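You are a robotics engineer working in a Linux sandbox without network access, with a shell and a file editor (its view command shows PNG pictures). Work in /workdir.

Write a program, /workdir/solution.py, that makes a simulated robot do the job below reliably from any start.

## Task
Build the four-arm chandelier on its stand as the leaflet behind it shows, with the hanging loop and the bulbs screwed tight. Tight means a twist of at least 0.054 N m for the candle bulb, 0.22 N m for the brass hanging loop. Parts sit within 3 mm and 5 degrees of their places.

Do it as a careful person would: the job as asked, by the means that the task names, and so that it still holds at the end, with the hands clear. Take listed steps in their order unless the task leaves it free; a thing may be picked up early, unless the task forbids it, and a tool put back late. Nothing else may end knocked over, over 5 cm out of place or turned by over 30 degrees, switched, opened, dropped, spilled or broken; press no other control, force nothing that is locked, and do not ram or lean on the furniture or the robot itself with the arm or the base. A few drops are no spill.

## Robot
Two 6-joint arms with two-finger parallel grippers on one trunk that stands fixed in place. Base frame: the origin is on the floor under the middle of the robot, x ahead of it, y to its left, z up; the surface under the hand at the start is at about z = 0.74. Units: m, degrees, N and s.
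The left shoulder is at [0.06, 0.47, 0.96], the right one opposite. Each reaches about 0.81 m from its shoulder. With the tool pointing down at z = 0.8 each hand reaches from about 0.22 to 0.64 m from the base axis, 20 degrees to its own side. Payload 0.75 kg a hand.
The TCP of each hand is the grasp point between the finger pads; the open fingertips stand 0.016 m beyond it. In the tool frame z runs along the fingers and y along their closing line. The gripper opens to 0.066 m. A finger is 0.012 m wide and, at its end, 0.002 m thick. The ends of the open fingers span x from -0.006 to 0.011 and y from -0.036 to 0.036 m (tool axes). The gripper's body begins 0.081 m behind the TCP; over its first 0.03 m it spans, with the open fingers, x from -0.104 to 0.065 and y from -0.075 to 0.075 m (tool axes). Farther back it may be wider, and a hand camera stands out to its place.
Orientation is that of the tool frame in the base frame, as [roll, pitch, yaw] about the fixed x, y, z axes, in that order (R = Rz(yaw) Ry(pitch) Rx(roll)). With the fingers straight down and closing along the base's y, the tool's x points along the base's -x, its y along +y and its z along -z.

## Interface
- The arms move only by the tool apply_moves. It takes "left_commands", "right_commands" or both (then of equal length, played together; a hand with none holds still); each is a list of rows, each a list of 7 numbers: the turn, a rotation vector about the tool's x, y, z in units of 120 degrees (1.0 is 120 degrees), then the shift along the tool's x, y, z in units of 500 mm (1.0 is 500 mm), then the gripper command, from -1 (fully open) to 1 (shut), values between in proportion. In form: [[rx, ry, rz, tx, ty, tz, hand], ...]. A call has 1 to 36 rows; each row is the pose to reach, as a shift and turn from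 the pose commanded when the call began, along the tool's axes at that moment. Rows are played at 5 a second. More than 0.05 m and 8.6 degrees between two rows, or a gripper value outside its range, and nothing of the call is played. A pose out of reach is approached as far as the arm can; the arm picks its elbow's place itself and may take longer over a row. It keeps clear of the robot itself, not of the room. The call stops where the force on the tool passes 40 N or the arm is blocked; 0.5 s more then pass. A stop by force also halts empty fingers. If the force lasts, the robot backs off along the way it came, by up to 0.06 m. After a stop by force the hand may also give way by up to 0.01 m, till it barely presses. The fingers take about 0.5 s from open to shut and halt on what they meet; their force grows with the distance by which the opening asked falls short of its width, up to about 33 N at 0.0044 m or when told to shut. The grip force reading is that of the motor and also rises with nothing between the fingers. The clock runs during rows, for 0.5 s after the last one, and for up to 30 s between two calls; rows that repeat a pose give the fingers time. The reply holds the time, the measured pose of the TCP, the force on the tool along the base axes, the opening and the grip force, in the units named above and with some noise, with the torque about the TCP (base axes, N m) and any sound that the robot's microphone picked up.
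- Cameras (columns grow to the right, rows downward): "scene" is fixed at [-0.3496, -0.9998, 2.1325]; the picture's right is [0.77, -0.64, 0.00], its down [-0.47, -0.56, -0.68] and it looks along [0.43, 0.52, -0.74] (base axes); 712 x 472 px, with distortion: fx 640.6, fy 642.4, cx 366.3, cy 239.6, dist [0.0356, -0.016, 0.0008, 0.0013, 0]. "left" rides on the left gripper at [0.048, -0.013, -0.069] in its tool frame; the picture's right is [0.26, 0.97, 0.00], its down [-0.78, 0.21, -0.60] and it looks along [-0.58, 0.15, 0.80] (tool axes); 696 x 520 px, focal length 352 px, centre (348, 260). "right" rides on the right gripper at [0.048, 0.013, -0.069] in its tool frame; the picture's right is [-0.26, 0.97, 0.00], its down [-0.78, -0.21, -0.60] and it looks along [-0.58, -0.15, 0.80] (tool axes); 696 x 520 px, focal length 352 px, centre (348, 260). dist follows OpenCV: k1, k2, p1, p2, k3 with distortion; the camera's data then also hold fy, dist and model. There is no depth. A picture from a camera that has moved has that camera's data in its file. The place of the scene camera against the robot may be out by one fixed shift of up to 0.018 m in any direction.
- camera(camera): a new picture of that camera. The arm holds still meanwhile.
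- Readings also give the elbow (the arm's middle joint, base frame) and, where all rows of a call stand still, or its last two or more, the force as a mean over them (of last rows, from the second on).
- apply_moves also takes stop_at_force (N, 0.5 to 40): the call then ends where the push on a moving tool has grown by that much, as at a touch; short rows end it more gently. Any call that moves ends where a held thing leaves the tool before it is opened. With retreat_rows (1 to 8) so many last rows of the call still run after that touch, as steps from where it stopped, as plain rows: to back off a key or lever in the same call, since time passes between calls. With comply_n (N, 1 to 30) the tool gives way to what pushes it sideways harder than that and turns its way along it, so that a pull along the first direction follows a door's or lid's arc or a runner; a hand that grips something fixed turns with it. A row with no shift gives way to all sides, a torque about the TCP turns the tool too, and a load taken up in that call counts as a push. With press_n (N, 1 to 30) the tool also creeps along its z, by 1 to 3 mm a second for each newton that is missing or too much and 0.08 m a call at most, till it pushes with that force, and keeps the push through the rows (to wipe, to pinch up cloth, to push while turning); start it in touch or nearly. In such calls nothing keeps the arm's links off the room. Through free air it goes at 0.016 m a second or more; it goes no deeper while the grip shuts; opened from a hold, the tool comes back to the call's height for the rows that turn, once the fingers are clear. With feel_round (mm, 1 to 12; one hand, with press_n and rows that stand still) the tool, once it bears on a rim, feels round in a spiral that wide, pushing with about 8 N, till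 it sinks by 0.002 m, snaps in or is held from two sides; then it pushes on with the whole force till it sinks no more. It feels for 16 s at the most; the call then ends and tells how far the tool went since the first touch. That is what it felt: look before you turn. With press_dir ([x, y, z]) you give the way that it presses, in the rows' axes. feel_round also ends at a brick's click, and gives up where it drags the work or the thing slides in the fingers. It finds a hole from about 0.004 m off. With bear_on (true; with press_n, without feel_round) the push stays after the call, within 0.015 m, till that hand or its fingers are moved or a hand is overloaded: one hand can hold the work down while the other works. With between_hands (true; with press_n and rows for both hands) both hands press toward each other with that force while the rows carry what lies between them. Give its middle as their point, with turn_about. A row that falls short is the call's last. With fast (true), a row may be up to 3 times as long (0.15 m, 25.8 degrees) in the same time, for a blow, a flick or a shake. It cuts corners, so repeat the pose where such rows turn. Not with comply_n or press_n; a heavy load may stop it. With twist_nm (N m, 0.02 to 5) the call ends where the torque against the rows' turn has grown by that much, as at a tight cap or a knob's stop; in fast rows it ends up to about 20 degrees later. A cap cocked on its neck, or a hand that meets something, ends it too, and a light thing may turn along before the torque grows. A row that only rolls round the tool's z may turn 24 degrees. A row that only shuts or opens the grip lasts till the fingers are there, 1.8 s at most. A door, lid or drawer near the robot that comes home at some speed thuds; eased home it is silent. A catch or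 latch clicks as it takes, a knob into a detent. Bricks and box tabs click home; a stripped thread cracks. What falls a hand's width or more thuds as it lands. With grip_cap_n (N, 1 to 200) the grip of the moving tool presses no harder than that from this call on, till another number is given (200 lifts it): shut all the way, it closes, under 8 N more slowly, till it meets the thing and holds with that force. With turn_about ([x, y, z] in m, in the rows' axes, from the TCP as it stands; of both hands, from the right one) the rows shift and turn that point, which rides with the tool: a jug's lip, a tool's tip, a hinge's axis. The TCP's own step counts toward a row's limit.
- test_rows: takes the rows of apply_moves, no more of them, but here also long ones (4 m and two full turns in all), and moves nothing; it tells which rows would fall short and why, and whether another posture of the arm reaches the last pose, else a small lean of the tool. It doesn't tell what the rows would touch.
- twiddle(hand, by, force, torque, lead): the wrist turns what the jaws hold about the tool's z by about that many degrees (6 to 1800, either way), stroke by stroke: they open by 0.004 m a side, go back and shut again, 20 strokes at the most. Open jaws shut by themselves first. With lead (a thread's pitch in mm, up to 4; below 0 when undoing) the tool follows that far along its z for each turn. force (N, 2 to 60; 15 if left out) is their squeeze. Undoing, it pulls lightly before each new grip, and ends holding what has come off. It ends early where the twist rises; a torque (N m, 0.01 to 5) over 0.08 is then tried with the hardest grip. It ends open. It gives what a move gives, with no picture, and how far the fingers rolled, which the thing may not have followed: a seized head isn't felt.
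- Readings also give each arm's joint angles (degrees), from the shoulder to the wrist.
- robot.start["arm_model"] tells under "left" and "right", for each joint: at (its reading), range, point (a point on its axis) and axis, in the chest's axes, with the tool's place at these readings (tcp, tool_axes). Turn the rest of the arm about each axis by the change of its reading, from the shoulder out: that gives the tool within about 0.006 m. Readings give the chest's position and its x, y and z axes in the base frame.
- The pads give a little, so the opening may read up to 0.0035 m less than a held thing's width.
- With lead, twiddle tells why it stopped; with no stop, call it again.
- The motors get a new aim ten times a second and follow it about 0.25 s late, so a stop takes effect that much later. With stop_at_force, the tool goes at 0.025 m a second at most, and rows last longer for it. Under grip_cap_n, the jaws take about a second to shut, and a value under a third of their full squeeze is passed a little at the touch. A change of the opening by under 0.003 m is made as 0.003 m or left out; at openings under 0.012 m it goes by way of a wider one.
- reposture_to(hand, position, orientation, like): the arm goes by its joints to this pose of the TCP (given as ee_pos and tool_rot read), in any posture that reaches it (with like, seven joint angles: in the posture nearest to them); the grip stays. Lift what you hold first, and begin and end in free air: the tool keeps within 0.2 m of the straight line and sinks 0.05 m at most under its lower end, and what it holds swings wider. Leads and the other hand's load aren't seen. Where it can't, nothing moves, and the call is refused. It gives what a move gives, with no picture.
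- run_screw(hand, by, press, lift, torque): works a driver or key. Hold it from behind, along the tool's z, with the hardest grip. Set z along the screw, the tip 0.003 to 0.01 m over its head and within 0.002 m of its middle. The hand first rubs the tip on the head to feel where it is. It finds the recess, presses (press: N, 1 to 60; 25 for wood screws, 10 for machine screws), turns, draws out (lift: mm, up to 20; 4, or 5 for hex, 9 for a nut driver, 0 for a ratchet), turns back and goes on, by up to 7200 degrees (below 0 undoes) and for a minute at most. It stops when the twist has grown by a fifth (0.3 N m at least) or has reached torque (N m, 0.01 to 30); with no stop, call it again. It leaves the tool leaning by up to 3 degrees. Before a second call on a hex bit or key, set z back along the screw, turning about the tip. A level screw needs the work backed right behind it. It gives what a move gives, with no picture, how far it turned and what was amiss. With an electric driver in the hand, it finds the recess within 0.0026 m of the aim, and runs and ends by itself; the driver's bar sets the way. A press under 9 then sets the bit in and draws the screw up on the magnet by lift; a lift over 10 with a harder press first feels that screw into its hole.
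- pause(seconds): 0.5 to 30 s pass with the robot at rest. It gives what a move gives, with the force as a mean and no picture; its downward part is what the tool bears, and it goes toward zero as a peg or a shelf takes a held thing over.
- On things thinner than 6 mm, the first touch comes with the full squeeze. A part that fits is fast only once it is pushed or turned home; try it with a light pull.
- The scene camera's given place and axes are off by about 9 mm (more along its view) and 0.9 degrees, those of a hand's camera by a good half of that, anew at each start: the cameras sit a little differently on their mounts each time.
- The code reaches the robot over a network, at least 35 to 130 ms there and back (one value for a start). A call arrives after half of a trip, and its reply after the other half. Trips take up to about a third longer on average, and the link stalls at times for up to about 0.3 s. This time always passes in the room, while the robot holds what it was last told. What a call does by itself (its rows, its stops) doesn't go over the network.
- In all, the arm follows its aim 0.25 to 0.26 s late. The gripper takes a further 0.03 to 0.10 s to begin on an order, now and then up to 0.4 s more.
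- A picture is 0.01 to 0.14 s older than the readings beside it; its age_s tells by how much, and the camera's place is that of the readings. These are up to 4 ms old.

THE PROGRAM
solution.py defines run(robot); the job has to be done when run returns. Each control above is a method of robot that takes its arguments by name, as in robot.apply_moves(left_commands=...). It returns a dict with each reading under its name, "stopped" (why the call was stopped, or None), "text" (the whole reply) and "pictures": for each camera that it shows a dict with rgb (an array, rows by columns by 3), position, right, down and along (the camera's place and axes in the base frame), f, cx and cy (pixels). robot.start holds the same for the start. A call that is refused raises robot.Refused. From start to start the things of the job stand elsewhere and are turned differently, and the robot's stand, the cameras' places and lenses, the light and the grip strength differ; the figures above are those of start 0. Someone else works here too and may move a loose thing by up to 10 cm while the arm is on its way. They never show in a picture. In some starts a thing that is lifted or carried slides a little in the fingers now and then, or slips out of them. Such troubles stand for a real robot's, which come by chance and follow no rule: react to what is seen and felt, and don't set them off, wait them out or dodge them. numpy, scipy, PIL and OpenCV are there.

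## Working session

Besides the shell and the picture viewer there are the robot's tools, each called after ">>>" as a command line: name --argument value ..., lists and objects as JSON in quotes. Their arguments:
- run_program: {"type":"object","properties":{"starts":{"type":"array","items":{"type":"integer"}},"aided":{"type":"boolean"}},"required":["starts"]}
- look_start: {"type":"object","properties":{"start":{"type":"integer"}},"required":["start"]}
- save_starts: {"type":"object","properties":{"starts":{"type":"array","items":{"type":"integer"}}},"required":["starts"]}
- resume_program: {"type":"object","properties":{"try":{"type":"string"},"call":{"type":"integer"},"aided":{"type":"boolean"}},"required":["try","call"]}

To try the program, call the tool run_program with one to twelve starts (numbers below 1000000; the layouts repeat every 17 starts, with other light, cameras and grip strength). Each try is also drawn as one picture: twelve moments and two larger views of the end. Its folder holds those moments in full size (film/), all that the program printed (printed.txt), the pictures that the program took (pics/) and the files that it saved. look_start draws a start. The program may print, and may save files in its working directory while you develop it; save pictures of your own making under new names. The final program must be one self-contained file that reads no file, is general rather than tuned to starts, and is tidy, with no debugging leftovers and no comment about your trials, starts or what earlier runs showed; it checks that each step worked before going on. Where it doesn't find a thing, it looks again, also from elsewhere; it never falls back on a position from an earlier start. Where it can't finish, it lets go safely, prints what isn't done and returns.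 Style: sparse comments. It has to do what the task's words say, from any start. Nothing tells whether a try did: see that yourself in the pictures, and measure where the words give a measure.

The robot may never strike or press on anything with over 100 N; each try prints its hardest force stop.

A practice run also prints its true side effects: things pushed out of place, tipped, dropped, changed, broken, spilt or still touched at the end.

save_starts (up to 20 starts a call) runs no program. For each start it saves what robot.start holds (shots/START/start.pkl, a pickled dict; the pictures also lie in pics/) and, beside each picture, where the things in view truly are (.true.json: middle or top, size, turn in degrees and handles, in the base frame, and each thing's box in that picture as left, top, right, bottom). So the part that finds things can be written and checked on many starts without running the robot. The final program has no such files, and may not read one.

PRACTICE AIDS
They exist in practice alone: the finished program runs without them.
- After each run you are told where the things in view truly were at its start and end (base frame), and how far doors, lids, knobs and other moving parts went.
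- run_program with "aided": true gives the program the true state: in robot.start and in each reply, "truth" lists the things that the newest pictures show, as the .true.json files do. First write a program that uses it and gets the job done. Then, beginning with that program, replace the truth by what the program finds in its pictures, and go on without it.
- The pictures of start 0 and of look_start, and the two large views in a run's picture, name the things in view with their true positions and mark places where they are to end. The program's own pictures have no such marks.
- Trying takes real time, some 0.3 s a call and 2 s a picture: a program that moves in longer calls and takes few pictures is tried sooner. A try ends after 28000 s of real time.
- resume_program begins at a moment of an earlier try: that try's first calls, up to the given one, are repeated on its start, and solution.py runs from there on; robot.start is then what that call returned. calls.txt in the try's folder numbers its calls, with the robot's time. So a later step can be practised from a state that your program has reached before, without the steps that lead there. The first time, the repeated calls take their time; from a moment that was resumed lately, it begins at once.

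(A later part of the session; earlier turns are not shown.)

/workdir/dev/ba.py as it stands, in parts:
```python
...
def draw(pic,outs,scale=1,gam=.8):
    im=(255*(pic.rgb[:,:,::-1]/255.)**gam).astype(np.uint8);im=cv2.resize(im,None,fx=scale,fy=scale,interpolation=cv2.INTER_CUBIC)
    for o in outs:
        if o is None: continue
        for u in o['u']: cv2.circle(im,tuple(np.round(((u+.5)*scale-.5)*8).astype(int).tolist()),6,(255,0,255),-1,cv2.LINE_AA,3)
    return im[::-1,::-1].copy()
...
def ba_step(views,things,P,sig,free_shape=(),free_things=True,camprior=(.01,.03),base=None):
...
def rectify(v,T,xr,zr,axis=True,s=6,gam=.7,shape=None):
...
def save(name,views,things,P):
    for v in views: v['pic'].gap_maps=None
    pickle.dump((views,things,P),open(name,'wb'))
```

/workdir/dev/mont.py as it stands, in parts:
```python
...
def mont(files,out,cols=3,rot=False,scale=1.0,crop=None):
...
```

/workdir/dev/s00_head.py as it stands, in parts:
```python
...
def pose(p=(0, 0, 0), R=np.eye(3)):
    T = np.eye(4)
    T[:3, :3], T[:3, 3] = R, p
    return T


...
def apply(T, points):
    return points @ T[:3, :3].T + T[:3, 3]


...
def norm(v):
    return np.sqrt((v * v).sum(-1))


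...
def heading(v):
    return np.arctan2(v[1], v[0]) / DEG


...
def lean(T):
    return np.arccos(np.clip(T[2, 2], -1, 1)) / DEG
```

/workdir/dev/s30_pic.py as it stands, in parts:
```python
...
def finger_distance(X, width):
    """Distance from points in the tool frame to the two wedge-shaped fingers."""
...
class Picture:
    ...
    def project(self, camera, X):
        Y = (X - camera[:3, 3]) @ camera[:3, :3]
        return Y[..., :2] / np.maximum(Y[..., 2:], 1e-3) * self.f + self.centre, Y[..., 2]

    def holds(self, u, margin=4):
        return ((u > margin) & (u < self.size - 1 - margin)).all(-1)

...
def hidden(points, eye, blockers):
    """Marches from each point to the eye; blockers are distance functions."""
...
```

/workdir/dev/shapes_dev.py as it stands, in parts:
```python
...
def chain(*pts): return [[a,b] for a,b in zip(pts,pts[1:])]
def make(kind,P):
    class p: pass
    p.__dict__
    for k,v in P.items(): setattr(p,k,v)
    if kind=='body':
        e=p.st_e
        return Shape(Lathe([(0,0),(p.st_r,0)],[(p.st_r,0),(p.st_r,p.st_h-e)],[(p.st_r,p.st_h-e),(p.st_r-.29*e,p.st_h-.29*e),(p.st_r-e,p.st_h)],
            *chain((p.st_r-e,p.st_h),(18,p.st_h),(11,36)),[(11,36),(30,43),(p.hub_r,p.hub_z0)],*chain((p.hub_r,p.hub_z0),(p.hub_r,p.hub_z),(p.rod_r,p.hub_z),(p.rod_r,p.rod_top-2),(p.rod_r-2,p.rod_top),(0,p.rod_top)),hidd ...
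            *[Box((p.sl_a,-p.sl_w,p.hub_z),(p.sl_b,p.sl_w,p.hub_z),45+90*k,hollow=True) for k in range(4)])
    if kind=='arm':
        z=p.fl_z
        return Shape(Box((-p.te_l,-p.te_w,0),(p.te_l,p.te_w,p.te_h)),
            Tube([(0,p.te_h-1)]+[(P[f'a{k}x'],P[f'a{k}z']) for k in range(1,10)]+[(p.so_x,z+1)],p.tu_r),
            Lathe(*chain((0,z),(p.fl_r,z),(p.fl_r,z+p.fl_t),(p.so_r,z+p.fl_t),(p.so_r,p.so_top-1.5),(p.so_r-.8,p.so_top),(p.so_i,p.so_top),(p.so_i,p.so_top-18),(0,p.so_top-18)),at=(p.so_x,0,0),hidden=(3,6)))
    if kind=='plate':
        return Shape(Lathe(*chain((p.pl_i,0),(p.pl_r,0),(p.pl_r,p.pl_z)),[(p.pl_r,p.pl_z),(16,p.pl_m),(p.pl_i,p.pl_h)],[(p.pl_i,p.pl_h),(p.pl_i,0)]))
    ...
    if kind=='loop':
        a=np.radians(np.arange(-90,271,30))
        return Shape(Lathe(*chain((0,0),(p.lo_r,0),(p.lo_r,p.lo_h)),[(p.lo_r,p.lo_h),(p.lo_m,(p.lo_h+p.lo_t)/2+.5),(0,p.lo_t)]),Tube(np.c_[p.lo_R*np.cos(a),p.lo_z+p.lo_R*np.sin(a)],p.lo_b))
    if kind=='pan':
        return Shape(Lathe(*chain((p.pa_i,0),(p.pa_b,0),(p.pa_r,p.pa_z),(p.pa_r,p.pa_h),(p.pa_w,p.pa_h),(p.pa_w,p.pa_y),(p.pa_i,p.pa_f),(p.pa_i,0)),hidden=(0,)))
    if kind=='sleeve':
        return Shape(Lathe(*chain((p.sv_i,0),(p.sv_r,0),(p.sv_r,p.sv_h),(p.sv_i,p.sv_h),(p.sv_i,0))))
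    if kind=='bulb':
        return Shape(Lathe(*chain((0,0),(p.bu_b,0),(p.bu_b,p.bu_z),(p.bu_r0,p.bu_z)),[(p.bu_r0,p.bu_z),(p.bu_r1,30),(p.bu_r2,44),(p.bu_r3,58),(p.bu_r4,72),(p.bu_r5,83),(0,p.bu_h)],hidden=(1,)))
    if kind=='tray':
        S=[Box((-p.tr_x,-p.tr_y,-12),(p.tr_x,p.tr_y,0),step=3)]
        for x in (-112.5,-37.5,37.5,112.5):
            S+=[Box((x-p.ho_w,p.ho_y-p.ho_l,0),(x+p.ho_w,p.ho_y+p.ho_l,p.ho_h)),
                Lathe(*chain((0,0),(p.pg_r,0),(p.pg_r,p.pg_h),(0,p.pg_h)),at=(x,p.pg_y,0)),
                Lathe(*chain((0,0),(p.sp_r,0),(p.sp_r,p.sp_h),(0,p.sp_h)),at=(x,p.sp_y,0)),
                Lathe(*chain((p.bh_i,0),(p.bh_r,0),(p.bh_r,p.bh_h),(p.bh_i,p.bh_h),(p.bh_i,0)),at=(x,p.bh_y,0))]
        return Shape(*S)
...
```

View /workdir/tmp/m.jpg

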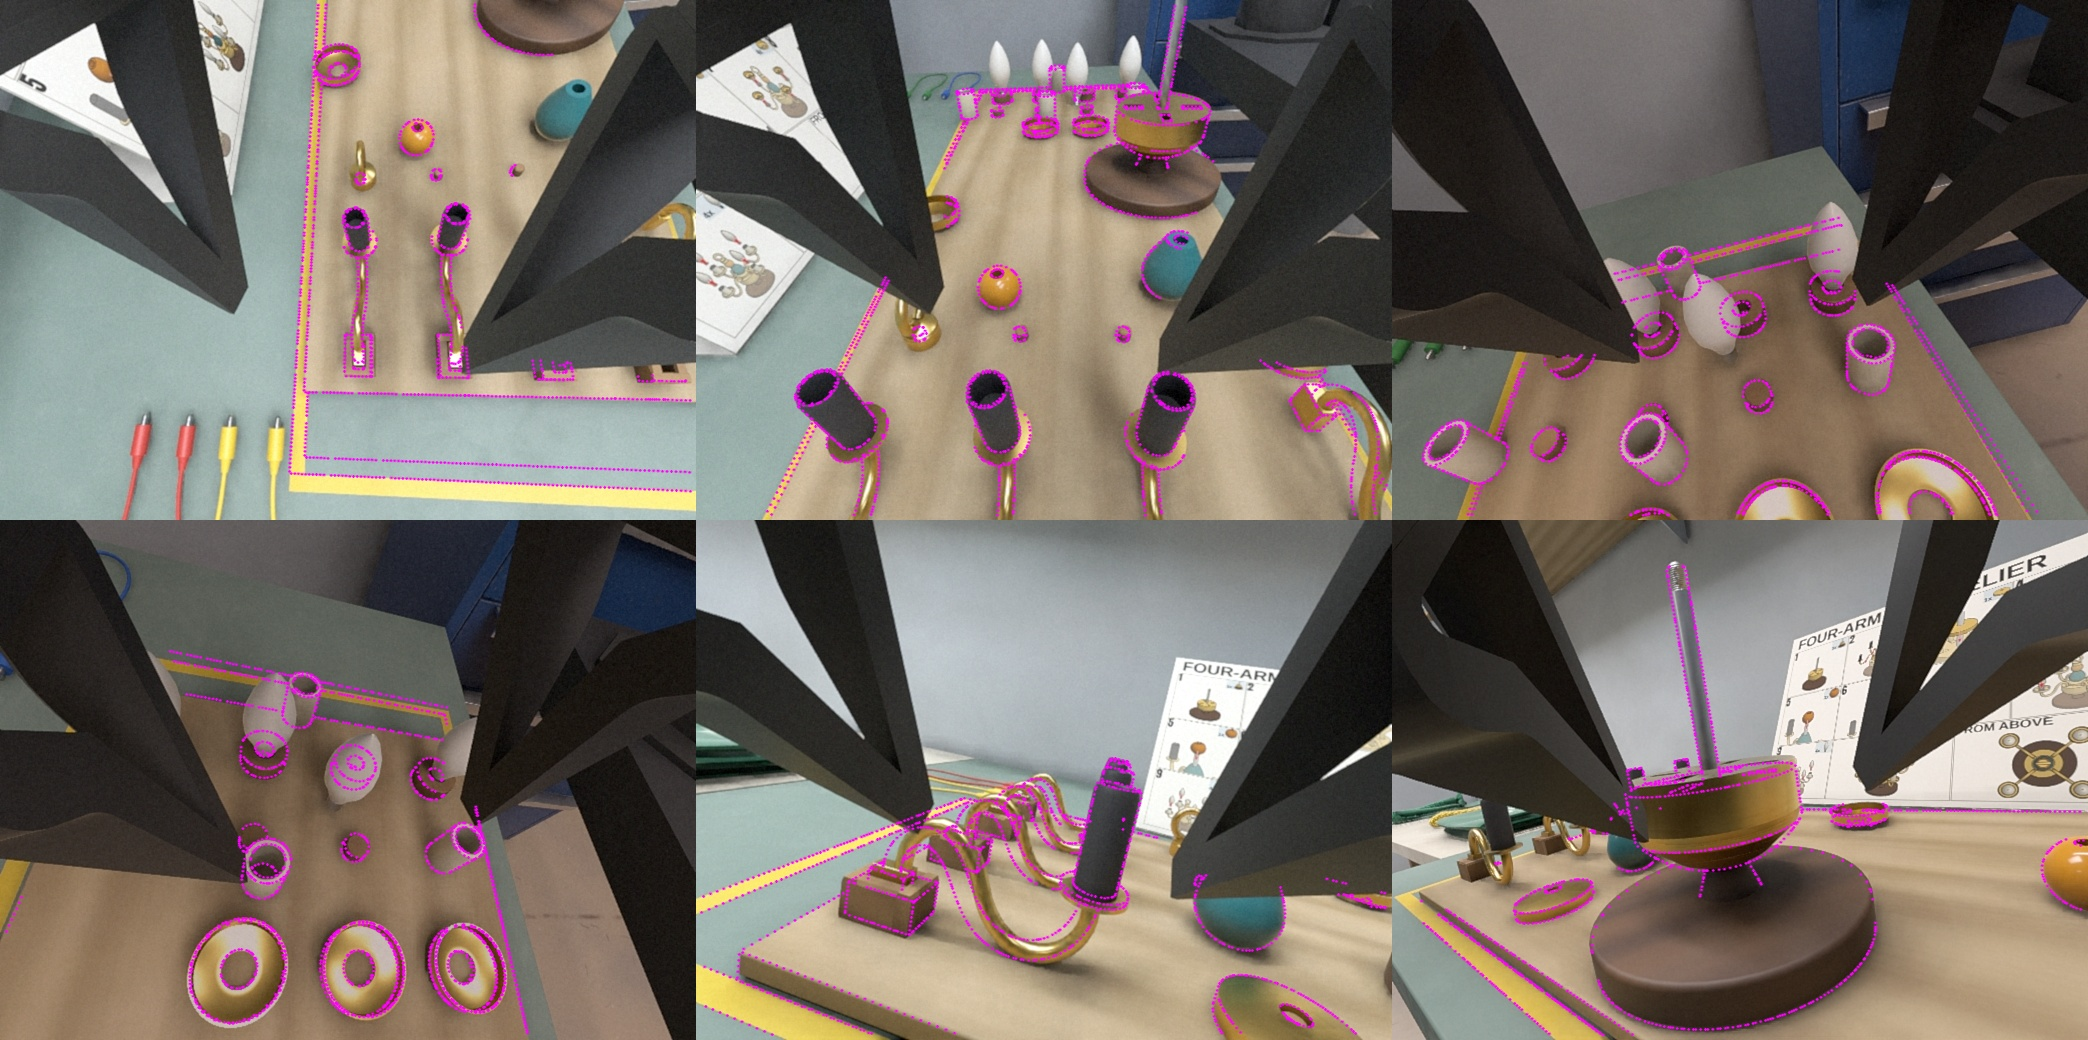

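```bash
cd /workdir; cat > tmp/ba4.py <<'E'
exec(open('dev/ba.py').read())
sys.path.insert(0,'dev');from mont import mont
views,things,P=pickle.load(open('tmp/ba3.pkl','rb'))
ims=[]
def best(T,set_,n=2,h=.03):
    sc=[]
    for i,v in enumerate(views):
        if v['set']!=set_: continue
        c=T[:3,3]+[0,0,h];u,z=v['pic'].project(v['cam'],np.array([c,c+[0,0,h],c-[0,0,h]]))
        d=c-v['cam'][:3,3]
        if v['pic'].holds(u,20).all() and (z>0).all():
            tb=inv(v['cam']@v['tool_in_cam'])
            if hidden(np.array([c,c+[0,0,h],c-[0,0,h]]),v['cam'][:3,3],[lambda Y:finger_distance(apply(tb,Y),v['width'])-3*MM]).any(): continue
            sc.append((np.hypot(*d[:2])/norm(d)**2,i))
    return [i for s,i in sorted(sc)[::-1][:n]]
for set_,tray in((16,things[16][1]),(0,things[34][1])):
    T=tray@pose([.1125,.186,0],rz(-90))
    for i in best(T,set_,2,.025): print('loop',i);ims.append(rectify(views[i],T,(-35,35),(-10,100),True,s=7))
    for x in (-.1125,.0375):
        T=tray@pose([x,-.335,0])
        for i in best(T,set_,1,.05): print('bulb',i);ims.append(rectify(views[i],T,(-35,35),(-10,100),True,s=7))
mont(ims,'tmp/m.jpg',4)
E
python tmp/ba4.py
```

```text
loop 12
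loop 19
bulb 25
bulb 30
loop 51
loop 52
bulb 62
```

View /workdir/tmp/m.jpg

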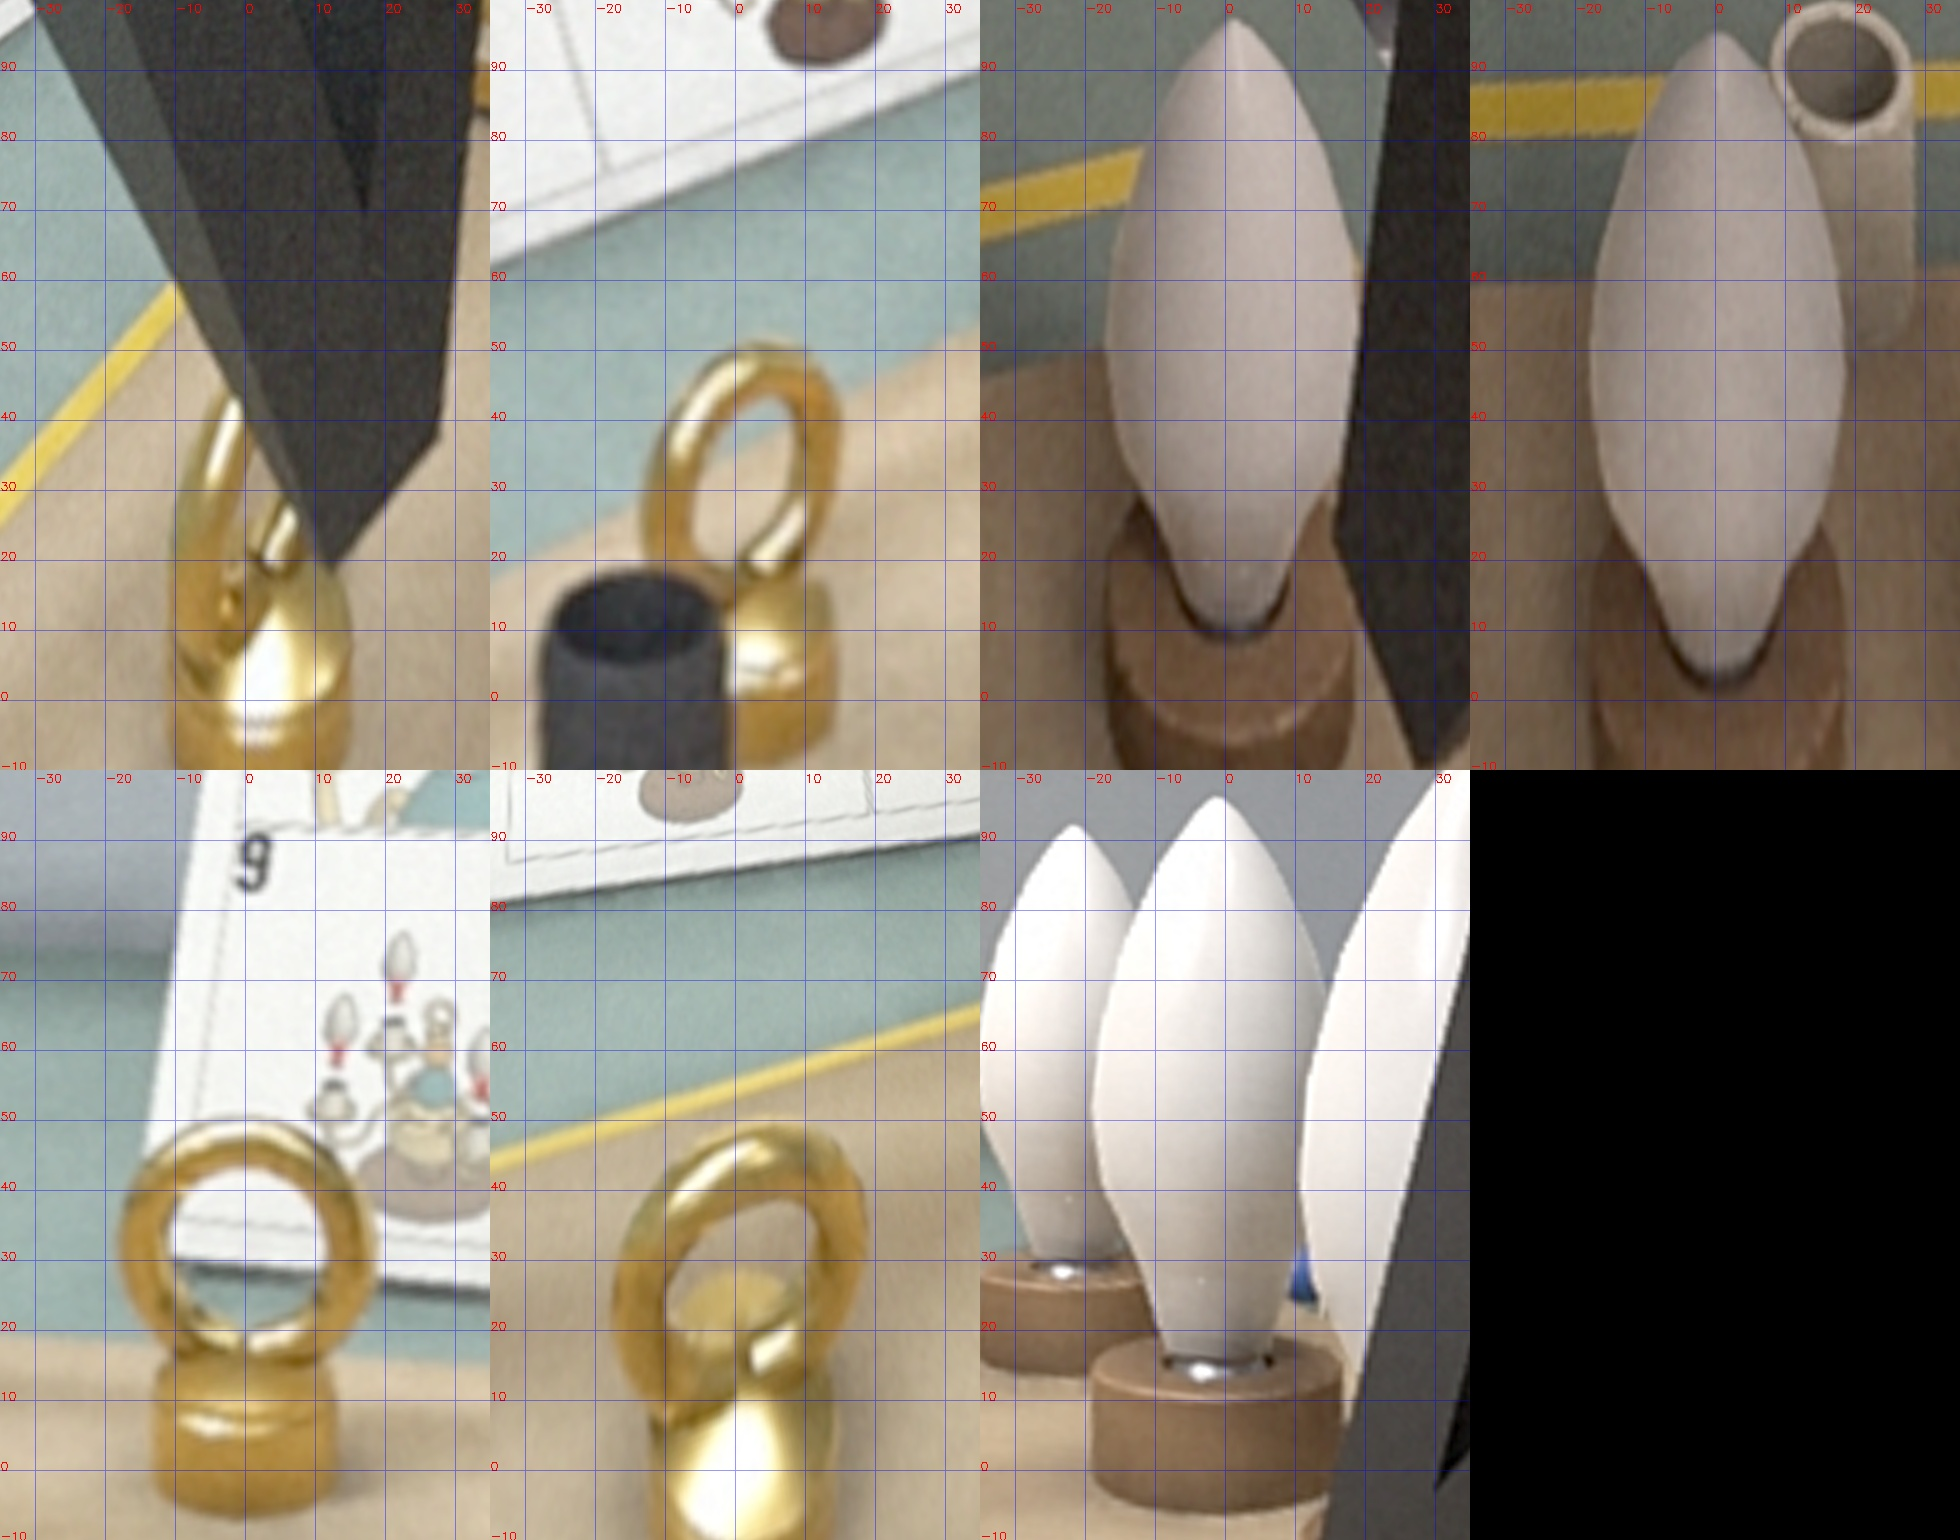

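```bash
cd /workdir; python - <<'E'
s=open('dev/shapes_dev.py').read()
s=s.replace("[(p.bu_r0,p.bu_z),(p.bu_r1,30),(p.bu_r2,44),(p.bu_r3,58),(p.bu_r4,72),(p.bu_r5,83),(0,p.bu_h)]","[(p.bu_r0,p.bu_z),(p.bu_r1,29),(p.bu_r2,41),(p.bu_r3,54),(p.bu_r4,68),(p.bu_r5,81),(p.bu_r6,91),(0,p.bu_h)]")
s=s.replace("(p.st_r-e,p.st_h),(18,p.st_h),(11,36)),[(11,36),(30,43),(p.hub_r,p.hub_z0)]","(p.st_r-e,p.st_h),(p.st_c0,p.st_h),(p.st_c1,p.st_cz)),[(p.st_c1,p.st_cz),(30,p.hub_m),(p.hub_b,p.hub_z0)]").replace("*chain((p.hub_r,p.hub_z0),(p.hub_r,p.hub_z)","*chain((p.hub_b,p.hub_z0),(p.hub_r,p.hub_z)")
open('dev/shapes_dev.py','w').write(s)
E
cat > tmp/ba4.py <<'E'
exec(open('dev/ba.py').read())
sys.path.insert(0,'dev');from mont import mont
views,things,P=pickle.load(open('tmp/ba3.pkl','rb'))
P.update(hub_z=86,hub_b=46,hub_m=42,st_c0=18,st_c1=12,st_cz=34,te_l=9.5,te_w=4,te_h=22,tu_r=3.7,fl_z=35,fl_t=2,so_r=9.2,
 a1x=2,a1z=31,a2x=8,a2z=41,a3x=20,a3z=47,a4x=32,a4z=42,a5x=41,a5z=30,a6x=49,a6z=15,a7x=62,a7z=4,a8x=78,a8z=5,a9x=90,a9z=18,
 lo_r=13,lo_h=11,lo_m=9,lo_t=17,lo_R=15,lo_z=32,lo_b=3.2,bu_b=7,bu_z=17,bu_r0=7.5,bu_r1=11,bu_r2=15.5,bu_r3=17.5,bu_r4=15.5,bu_r5=11,bu_r6=5,bu_h=96,pa_r=27.5,pa_w=25.5,tp_y1=462,tp_y0=-462,bh_i=8)
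for set_,tray,xs in((16,things[16][1],(-.1125,.0375,.1125)),(0,things[34][1],(-.1125,-.0375,.0375,.1125))):
    T=tray@pose([.1125,.186,0],rz(-90));things.append(['loop',T,(T,[.002,.002,.0003,.003,.003,.1]),set_])
    for x in xs:
        T=tray@pose([x,-.335,0]);things.append(['bulb',T,(T,[.002,.002,.0003,.02,.02,.01]),set_])
for t in things:
    if t[0]=='tape': t[1]=things[16 if t[3]==16 else 34][1]
ALL=('tray','tape','body','plate','baluster','bead','pan','sleeve','arm','loop','bulb')
for sig in [4,3,3,2.5,2,2,1.5,1.5,1.2,1.2]: ba_step(views,things,P,sig,free_shape=ALL)
print(np.array([v['res'] for v in views]))
save('tmp/ba4.pkl',views,things,P)
print({k:round(v,1) for k,v in P.items()})
for i,t in enumerate(things): print(i,t[0],t[3],(t[1][:3,3]*1000).round(1),round(heading(t[1][:,0]),1),round(lean(t[1]),1))
mont([draw(views[i]['pic'],views[i]['outs']) for i in [2,12,25,30,47,57]],'tmp/m.jpg',3)
E
python tmp/ba4.py
```

```text
sig 4 med 0.96 step 0.00104
sig 3 med 0.69 step 0.00044
sig 3 med 0.6 step 0.00031
sig 2.5 med 0.55 step 0.00027
sig 2 med 0.51 step 0.00027
sig 2 med 0.46 step 0.00025
sig 1.5 med 0.44 step 0.00022
sig 1.5 med 0.42 step 0.00024
sig 1.2 med 0.4 step 0.0002
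sig 1.2 med 0.38 step 0.00016
[0.351 0.347 0.272 0.828 0.258 0.389 0.346 0.327 0.306 0.285 0.337 0.331 0.414 0.347 0.417 0.363 0.259 0.74  0.382 0.373 0.343 0.376 0.576 0.372 0.352 0.386 0.544 0.338
 0.571 0.466 0.558 0.337 0.361 0.313 0.37  0.36  0.424 0.368 0.311 0.581 0.374 0.499 0.468 0.429 0.419 0.421 0.373 0.576 0.592 0.35  0.47  0.481 0.84  0.415 0.4   0.387
 0.299 0.583 0.429 1.134 0.704 0.327 0.453]
{'st_r': 76, 'st_h': 16.2, 'st_e': 3.3, 'hub_r': 46.2, 'hub_z0': 61.4, 'hub_z': 86.0, 'rod_r': 4.8, 'rod_top': 193, 'sl_a': 20.0, 'sl_b': 38.0, 'sl_w': 3.9, 'te_l': 9.1, 'te_w': 4.3, 'te_h': 23.5, 'tu_r': 3.7, 'so_x': 91.1, 'so_r': 9.0, 'so_i': 7.6, 'so_top': 82.9, 'fl_r': 14.4, 'fl_z': 37.5, 'fl_t': 0.1, 'a1x': 4.2, 'a1z': 30.1, 'a2x': 7.6, 'a2z': 40.1, 'a3x': 20.6, 'a3z': 48.2, 'a4x': 32.4, 'a4z': 42.6, 'a5x': 40.8, 'a5z': 29.9, 'a6x': 48.6, 'a6z': 14.8, 'a7x': 63.1, 'a7z': 4.1, 'a8x': 78.5, 'a8z': 5.8, 'a9x': 89.7, 'a9z': 18.0, 'pl_r': 26.4, 'pl_z': 7.6, 'pl_m': 10.3, 'pl_h': 12, 'pl_i': 5.2, 'ba_r0': 8.5, 'ba_r1': 17.4, 'ba_r2': 22.8, 'ba_r3': 20.9, 'ba_r4': 15.0, 'ba_r5': 10.4, 'ba_h': 52, 'ba_i': 4.7, 'be_r0': 8.0, 'be_r1': 14.1, 'be_r2': 16.8, 'be_r3': 14.2, 'be_r4': 8.5, 'be_h': 30, 'be_i': 4.6, 'lo_r': 13.0, 'lo_h': 13.6, 'lo_m': 8.9, 'lo_t': 16.9, 'lo_R': 14.8, 'lo_z': 32.3, 'lo_b': 3.6, 'pa_r': 26.0, 'pa_h': 15, 'pa_z': 6.0, 'pa_w': 25.8, 'pa_i': 10.4, 'pa_f': 3.9, 'pa_b': 14.1, 'pa_y': 5.9, 'sv_r': 13.6, 'sv_i': 10.2, 'sv_h': 40, 'bu_b': 6.7, 'bu_z': 18.2, 'bu_r0': 7.8, 'bu_r1': 11.3, 'bu_r2': 16.2, 'bu_r3': 17.9, 'bu_r4': 15.7, 'bu_r5': 11.0, 'bu_h': 96.7, 'tr_x': 159.2, 'tr_y': 390.0, 'ho_y': 360.3, 'ho_l': 17.0, 'ho_w': 10.5, 'ho_h': 17.1, 'pg_y': 184.9, 'pg_r': 4.8, 'pg_h': 7.0, 'sp_y': -265.3, 'sp_r': 9.4, 'sp_h': 10.2, 'bh_y': -335.7, 'bh_r': 18.0,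 'bh_h': 14.5, 'bh_i': 7.0, 'tp_x0': -172.0, 'tp_x1': 172.2, 'tp_y0': -458.4, 'tp_y1': 459.3, 'tp_w': 12.3, 'hub_b': 45.9, 'hub_m': 43.6, 'st_c0': 17.4, 'st_c1': 11.1, 'st_cz': 34.1, 'bu_r6': 5.4}
0 body 16 [ 341.8 -101.2  753.9] 129.0 0.2
1 arm 16 [306.4 176.8 751.8] 89.8 0.9
2 pan 16 [ 323.9 -250.3  751.3] -91.0 0.3
3 sleeve 16 [ 322.7 -330.3  752. ] -91.0 0.1
4 arm 16 [406.9 294.3 752.6] -90.9 1.0
5 pan 16 [ 399.3 -251.4  751.6] -91.0 0.3
6 sleeve 16 [ 446.1 -455.1  751.9] 153.0 0.1
7 arm 16 [481.7 293.1 752.5] -90.8 1.1
8 pan 16 [ 474.1 -252.5  751.4] -91.0 0.4
9 sleeve 16 [ 465.1 -307.2  751.8] -175.0 0.1
10 arm 16 [556.7 291.8 752.3] -91.0 0.6
11 pan 16 [582.  -33.8 751. ] 154.0 0.2
12 sleeve 16 [ 596.9 -334.   751.9] -10.0 0.1
13 plate 16 [292.3 125.5 751.9] -7.0 0.1
14 baluster 16 [361.5  70.6 751.6] 1.0 0.1
15 bead 16 [498.6  80.6 751.8] -83.0 0.0
16 tray 16 [440.6 -66.9 752. ] -0.9 0.0
17 tape 16 [444.7 -61.9 752.2] -0.0 0.0
18 body 0 [365.1 -16.3 753. ] -28.3 0.1
19 arm 0 [330.4 305.6 753.3] -90.0 1.4
20 pan 0 [ 300.2 -259.2  752.3] -111.0 0.1
21 sleeve 0 [ 447.  -297.3  751.6] -80.0 0.0
22 arm 0 [405.4 305.3 752.9] -90.0 1.1
23 pan 0 [ 405.7 -241.4  749.5] -90.0 1.3
24 sleeve 0 [ 589.  -323.2  751.8] -104.0 0.0
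25 arm 0 [481.8 305.4 752.4] -90.4 0.7
26 pan 0 [ 479.8 -239.8  751.9] -90.0 0.3
27 sleeve 0 [ 430.2 -470.5  740.4] -177.0 0.1
28 arm 0 [556.1 305.5 751.8] -89.3 0.8
29 pan 0 [555.4 -24.7 751.3] 109.0 0.1
30 sleeve 0 [ 583. -466.  740.] -61.0 0.0
31 plate 0 [329.8 130.1 752.5] -90.0 0.0
32 baluster 0 [404.8 129.9 751.9] -90.0 0.1
33 bead 0 [ 440.8 -172.3  751.7] -51.0 0.0
34 tray 0 [443.9 -55.2 751.8] -0.1 0.0
35 tape 0 [444.4 -49.3 752.1] -0.1 0.0
36 loop 16 [554.2 116.7 752.1] -91.2 0.1
37 bulb 16 [ 321.7 -401.1  752.3] -0.9 0.5
38 bulb 16 [ 472.2 -402.9  752.3] -0.9 0.4
39 bulb 16 [ 547.2 -404.   752.4] -0.9 0.4
40 loop 0 [555.2 129.5 752. ] -90.0 0.0
41 bulb 0 [ 330.9 -390.6  751.8] -0.0 0.3
42 bulb 0 [ 405.1 -390.3  752. ] -0.0 0.3
43 bulb 0 [ 481.3 -390.7  751.8] -0.0 0.2
44 bulb 0 [ 556.4 -390.7  751.9] -0.0 0.3
```

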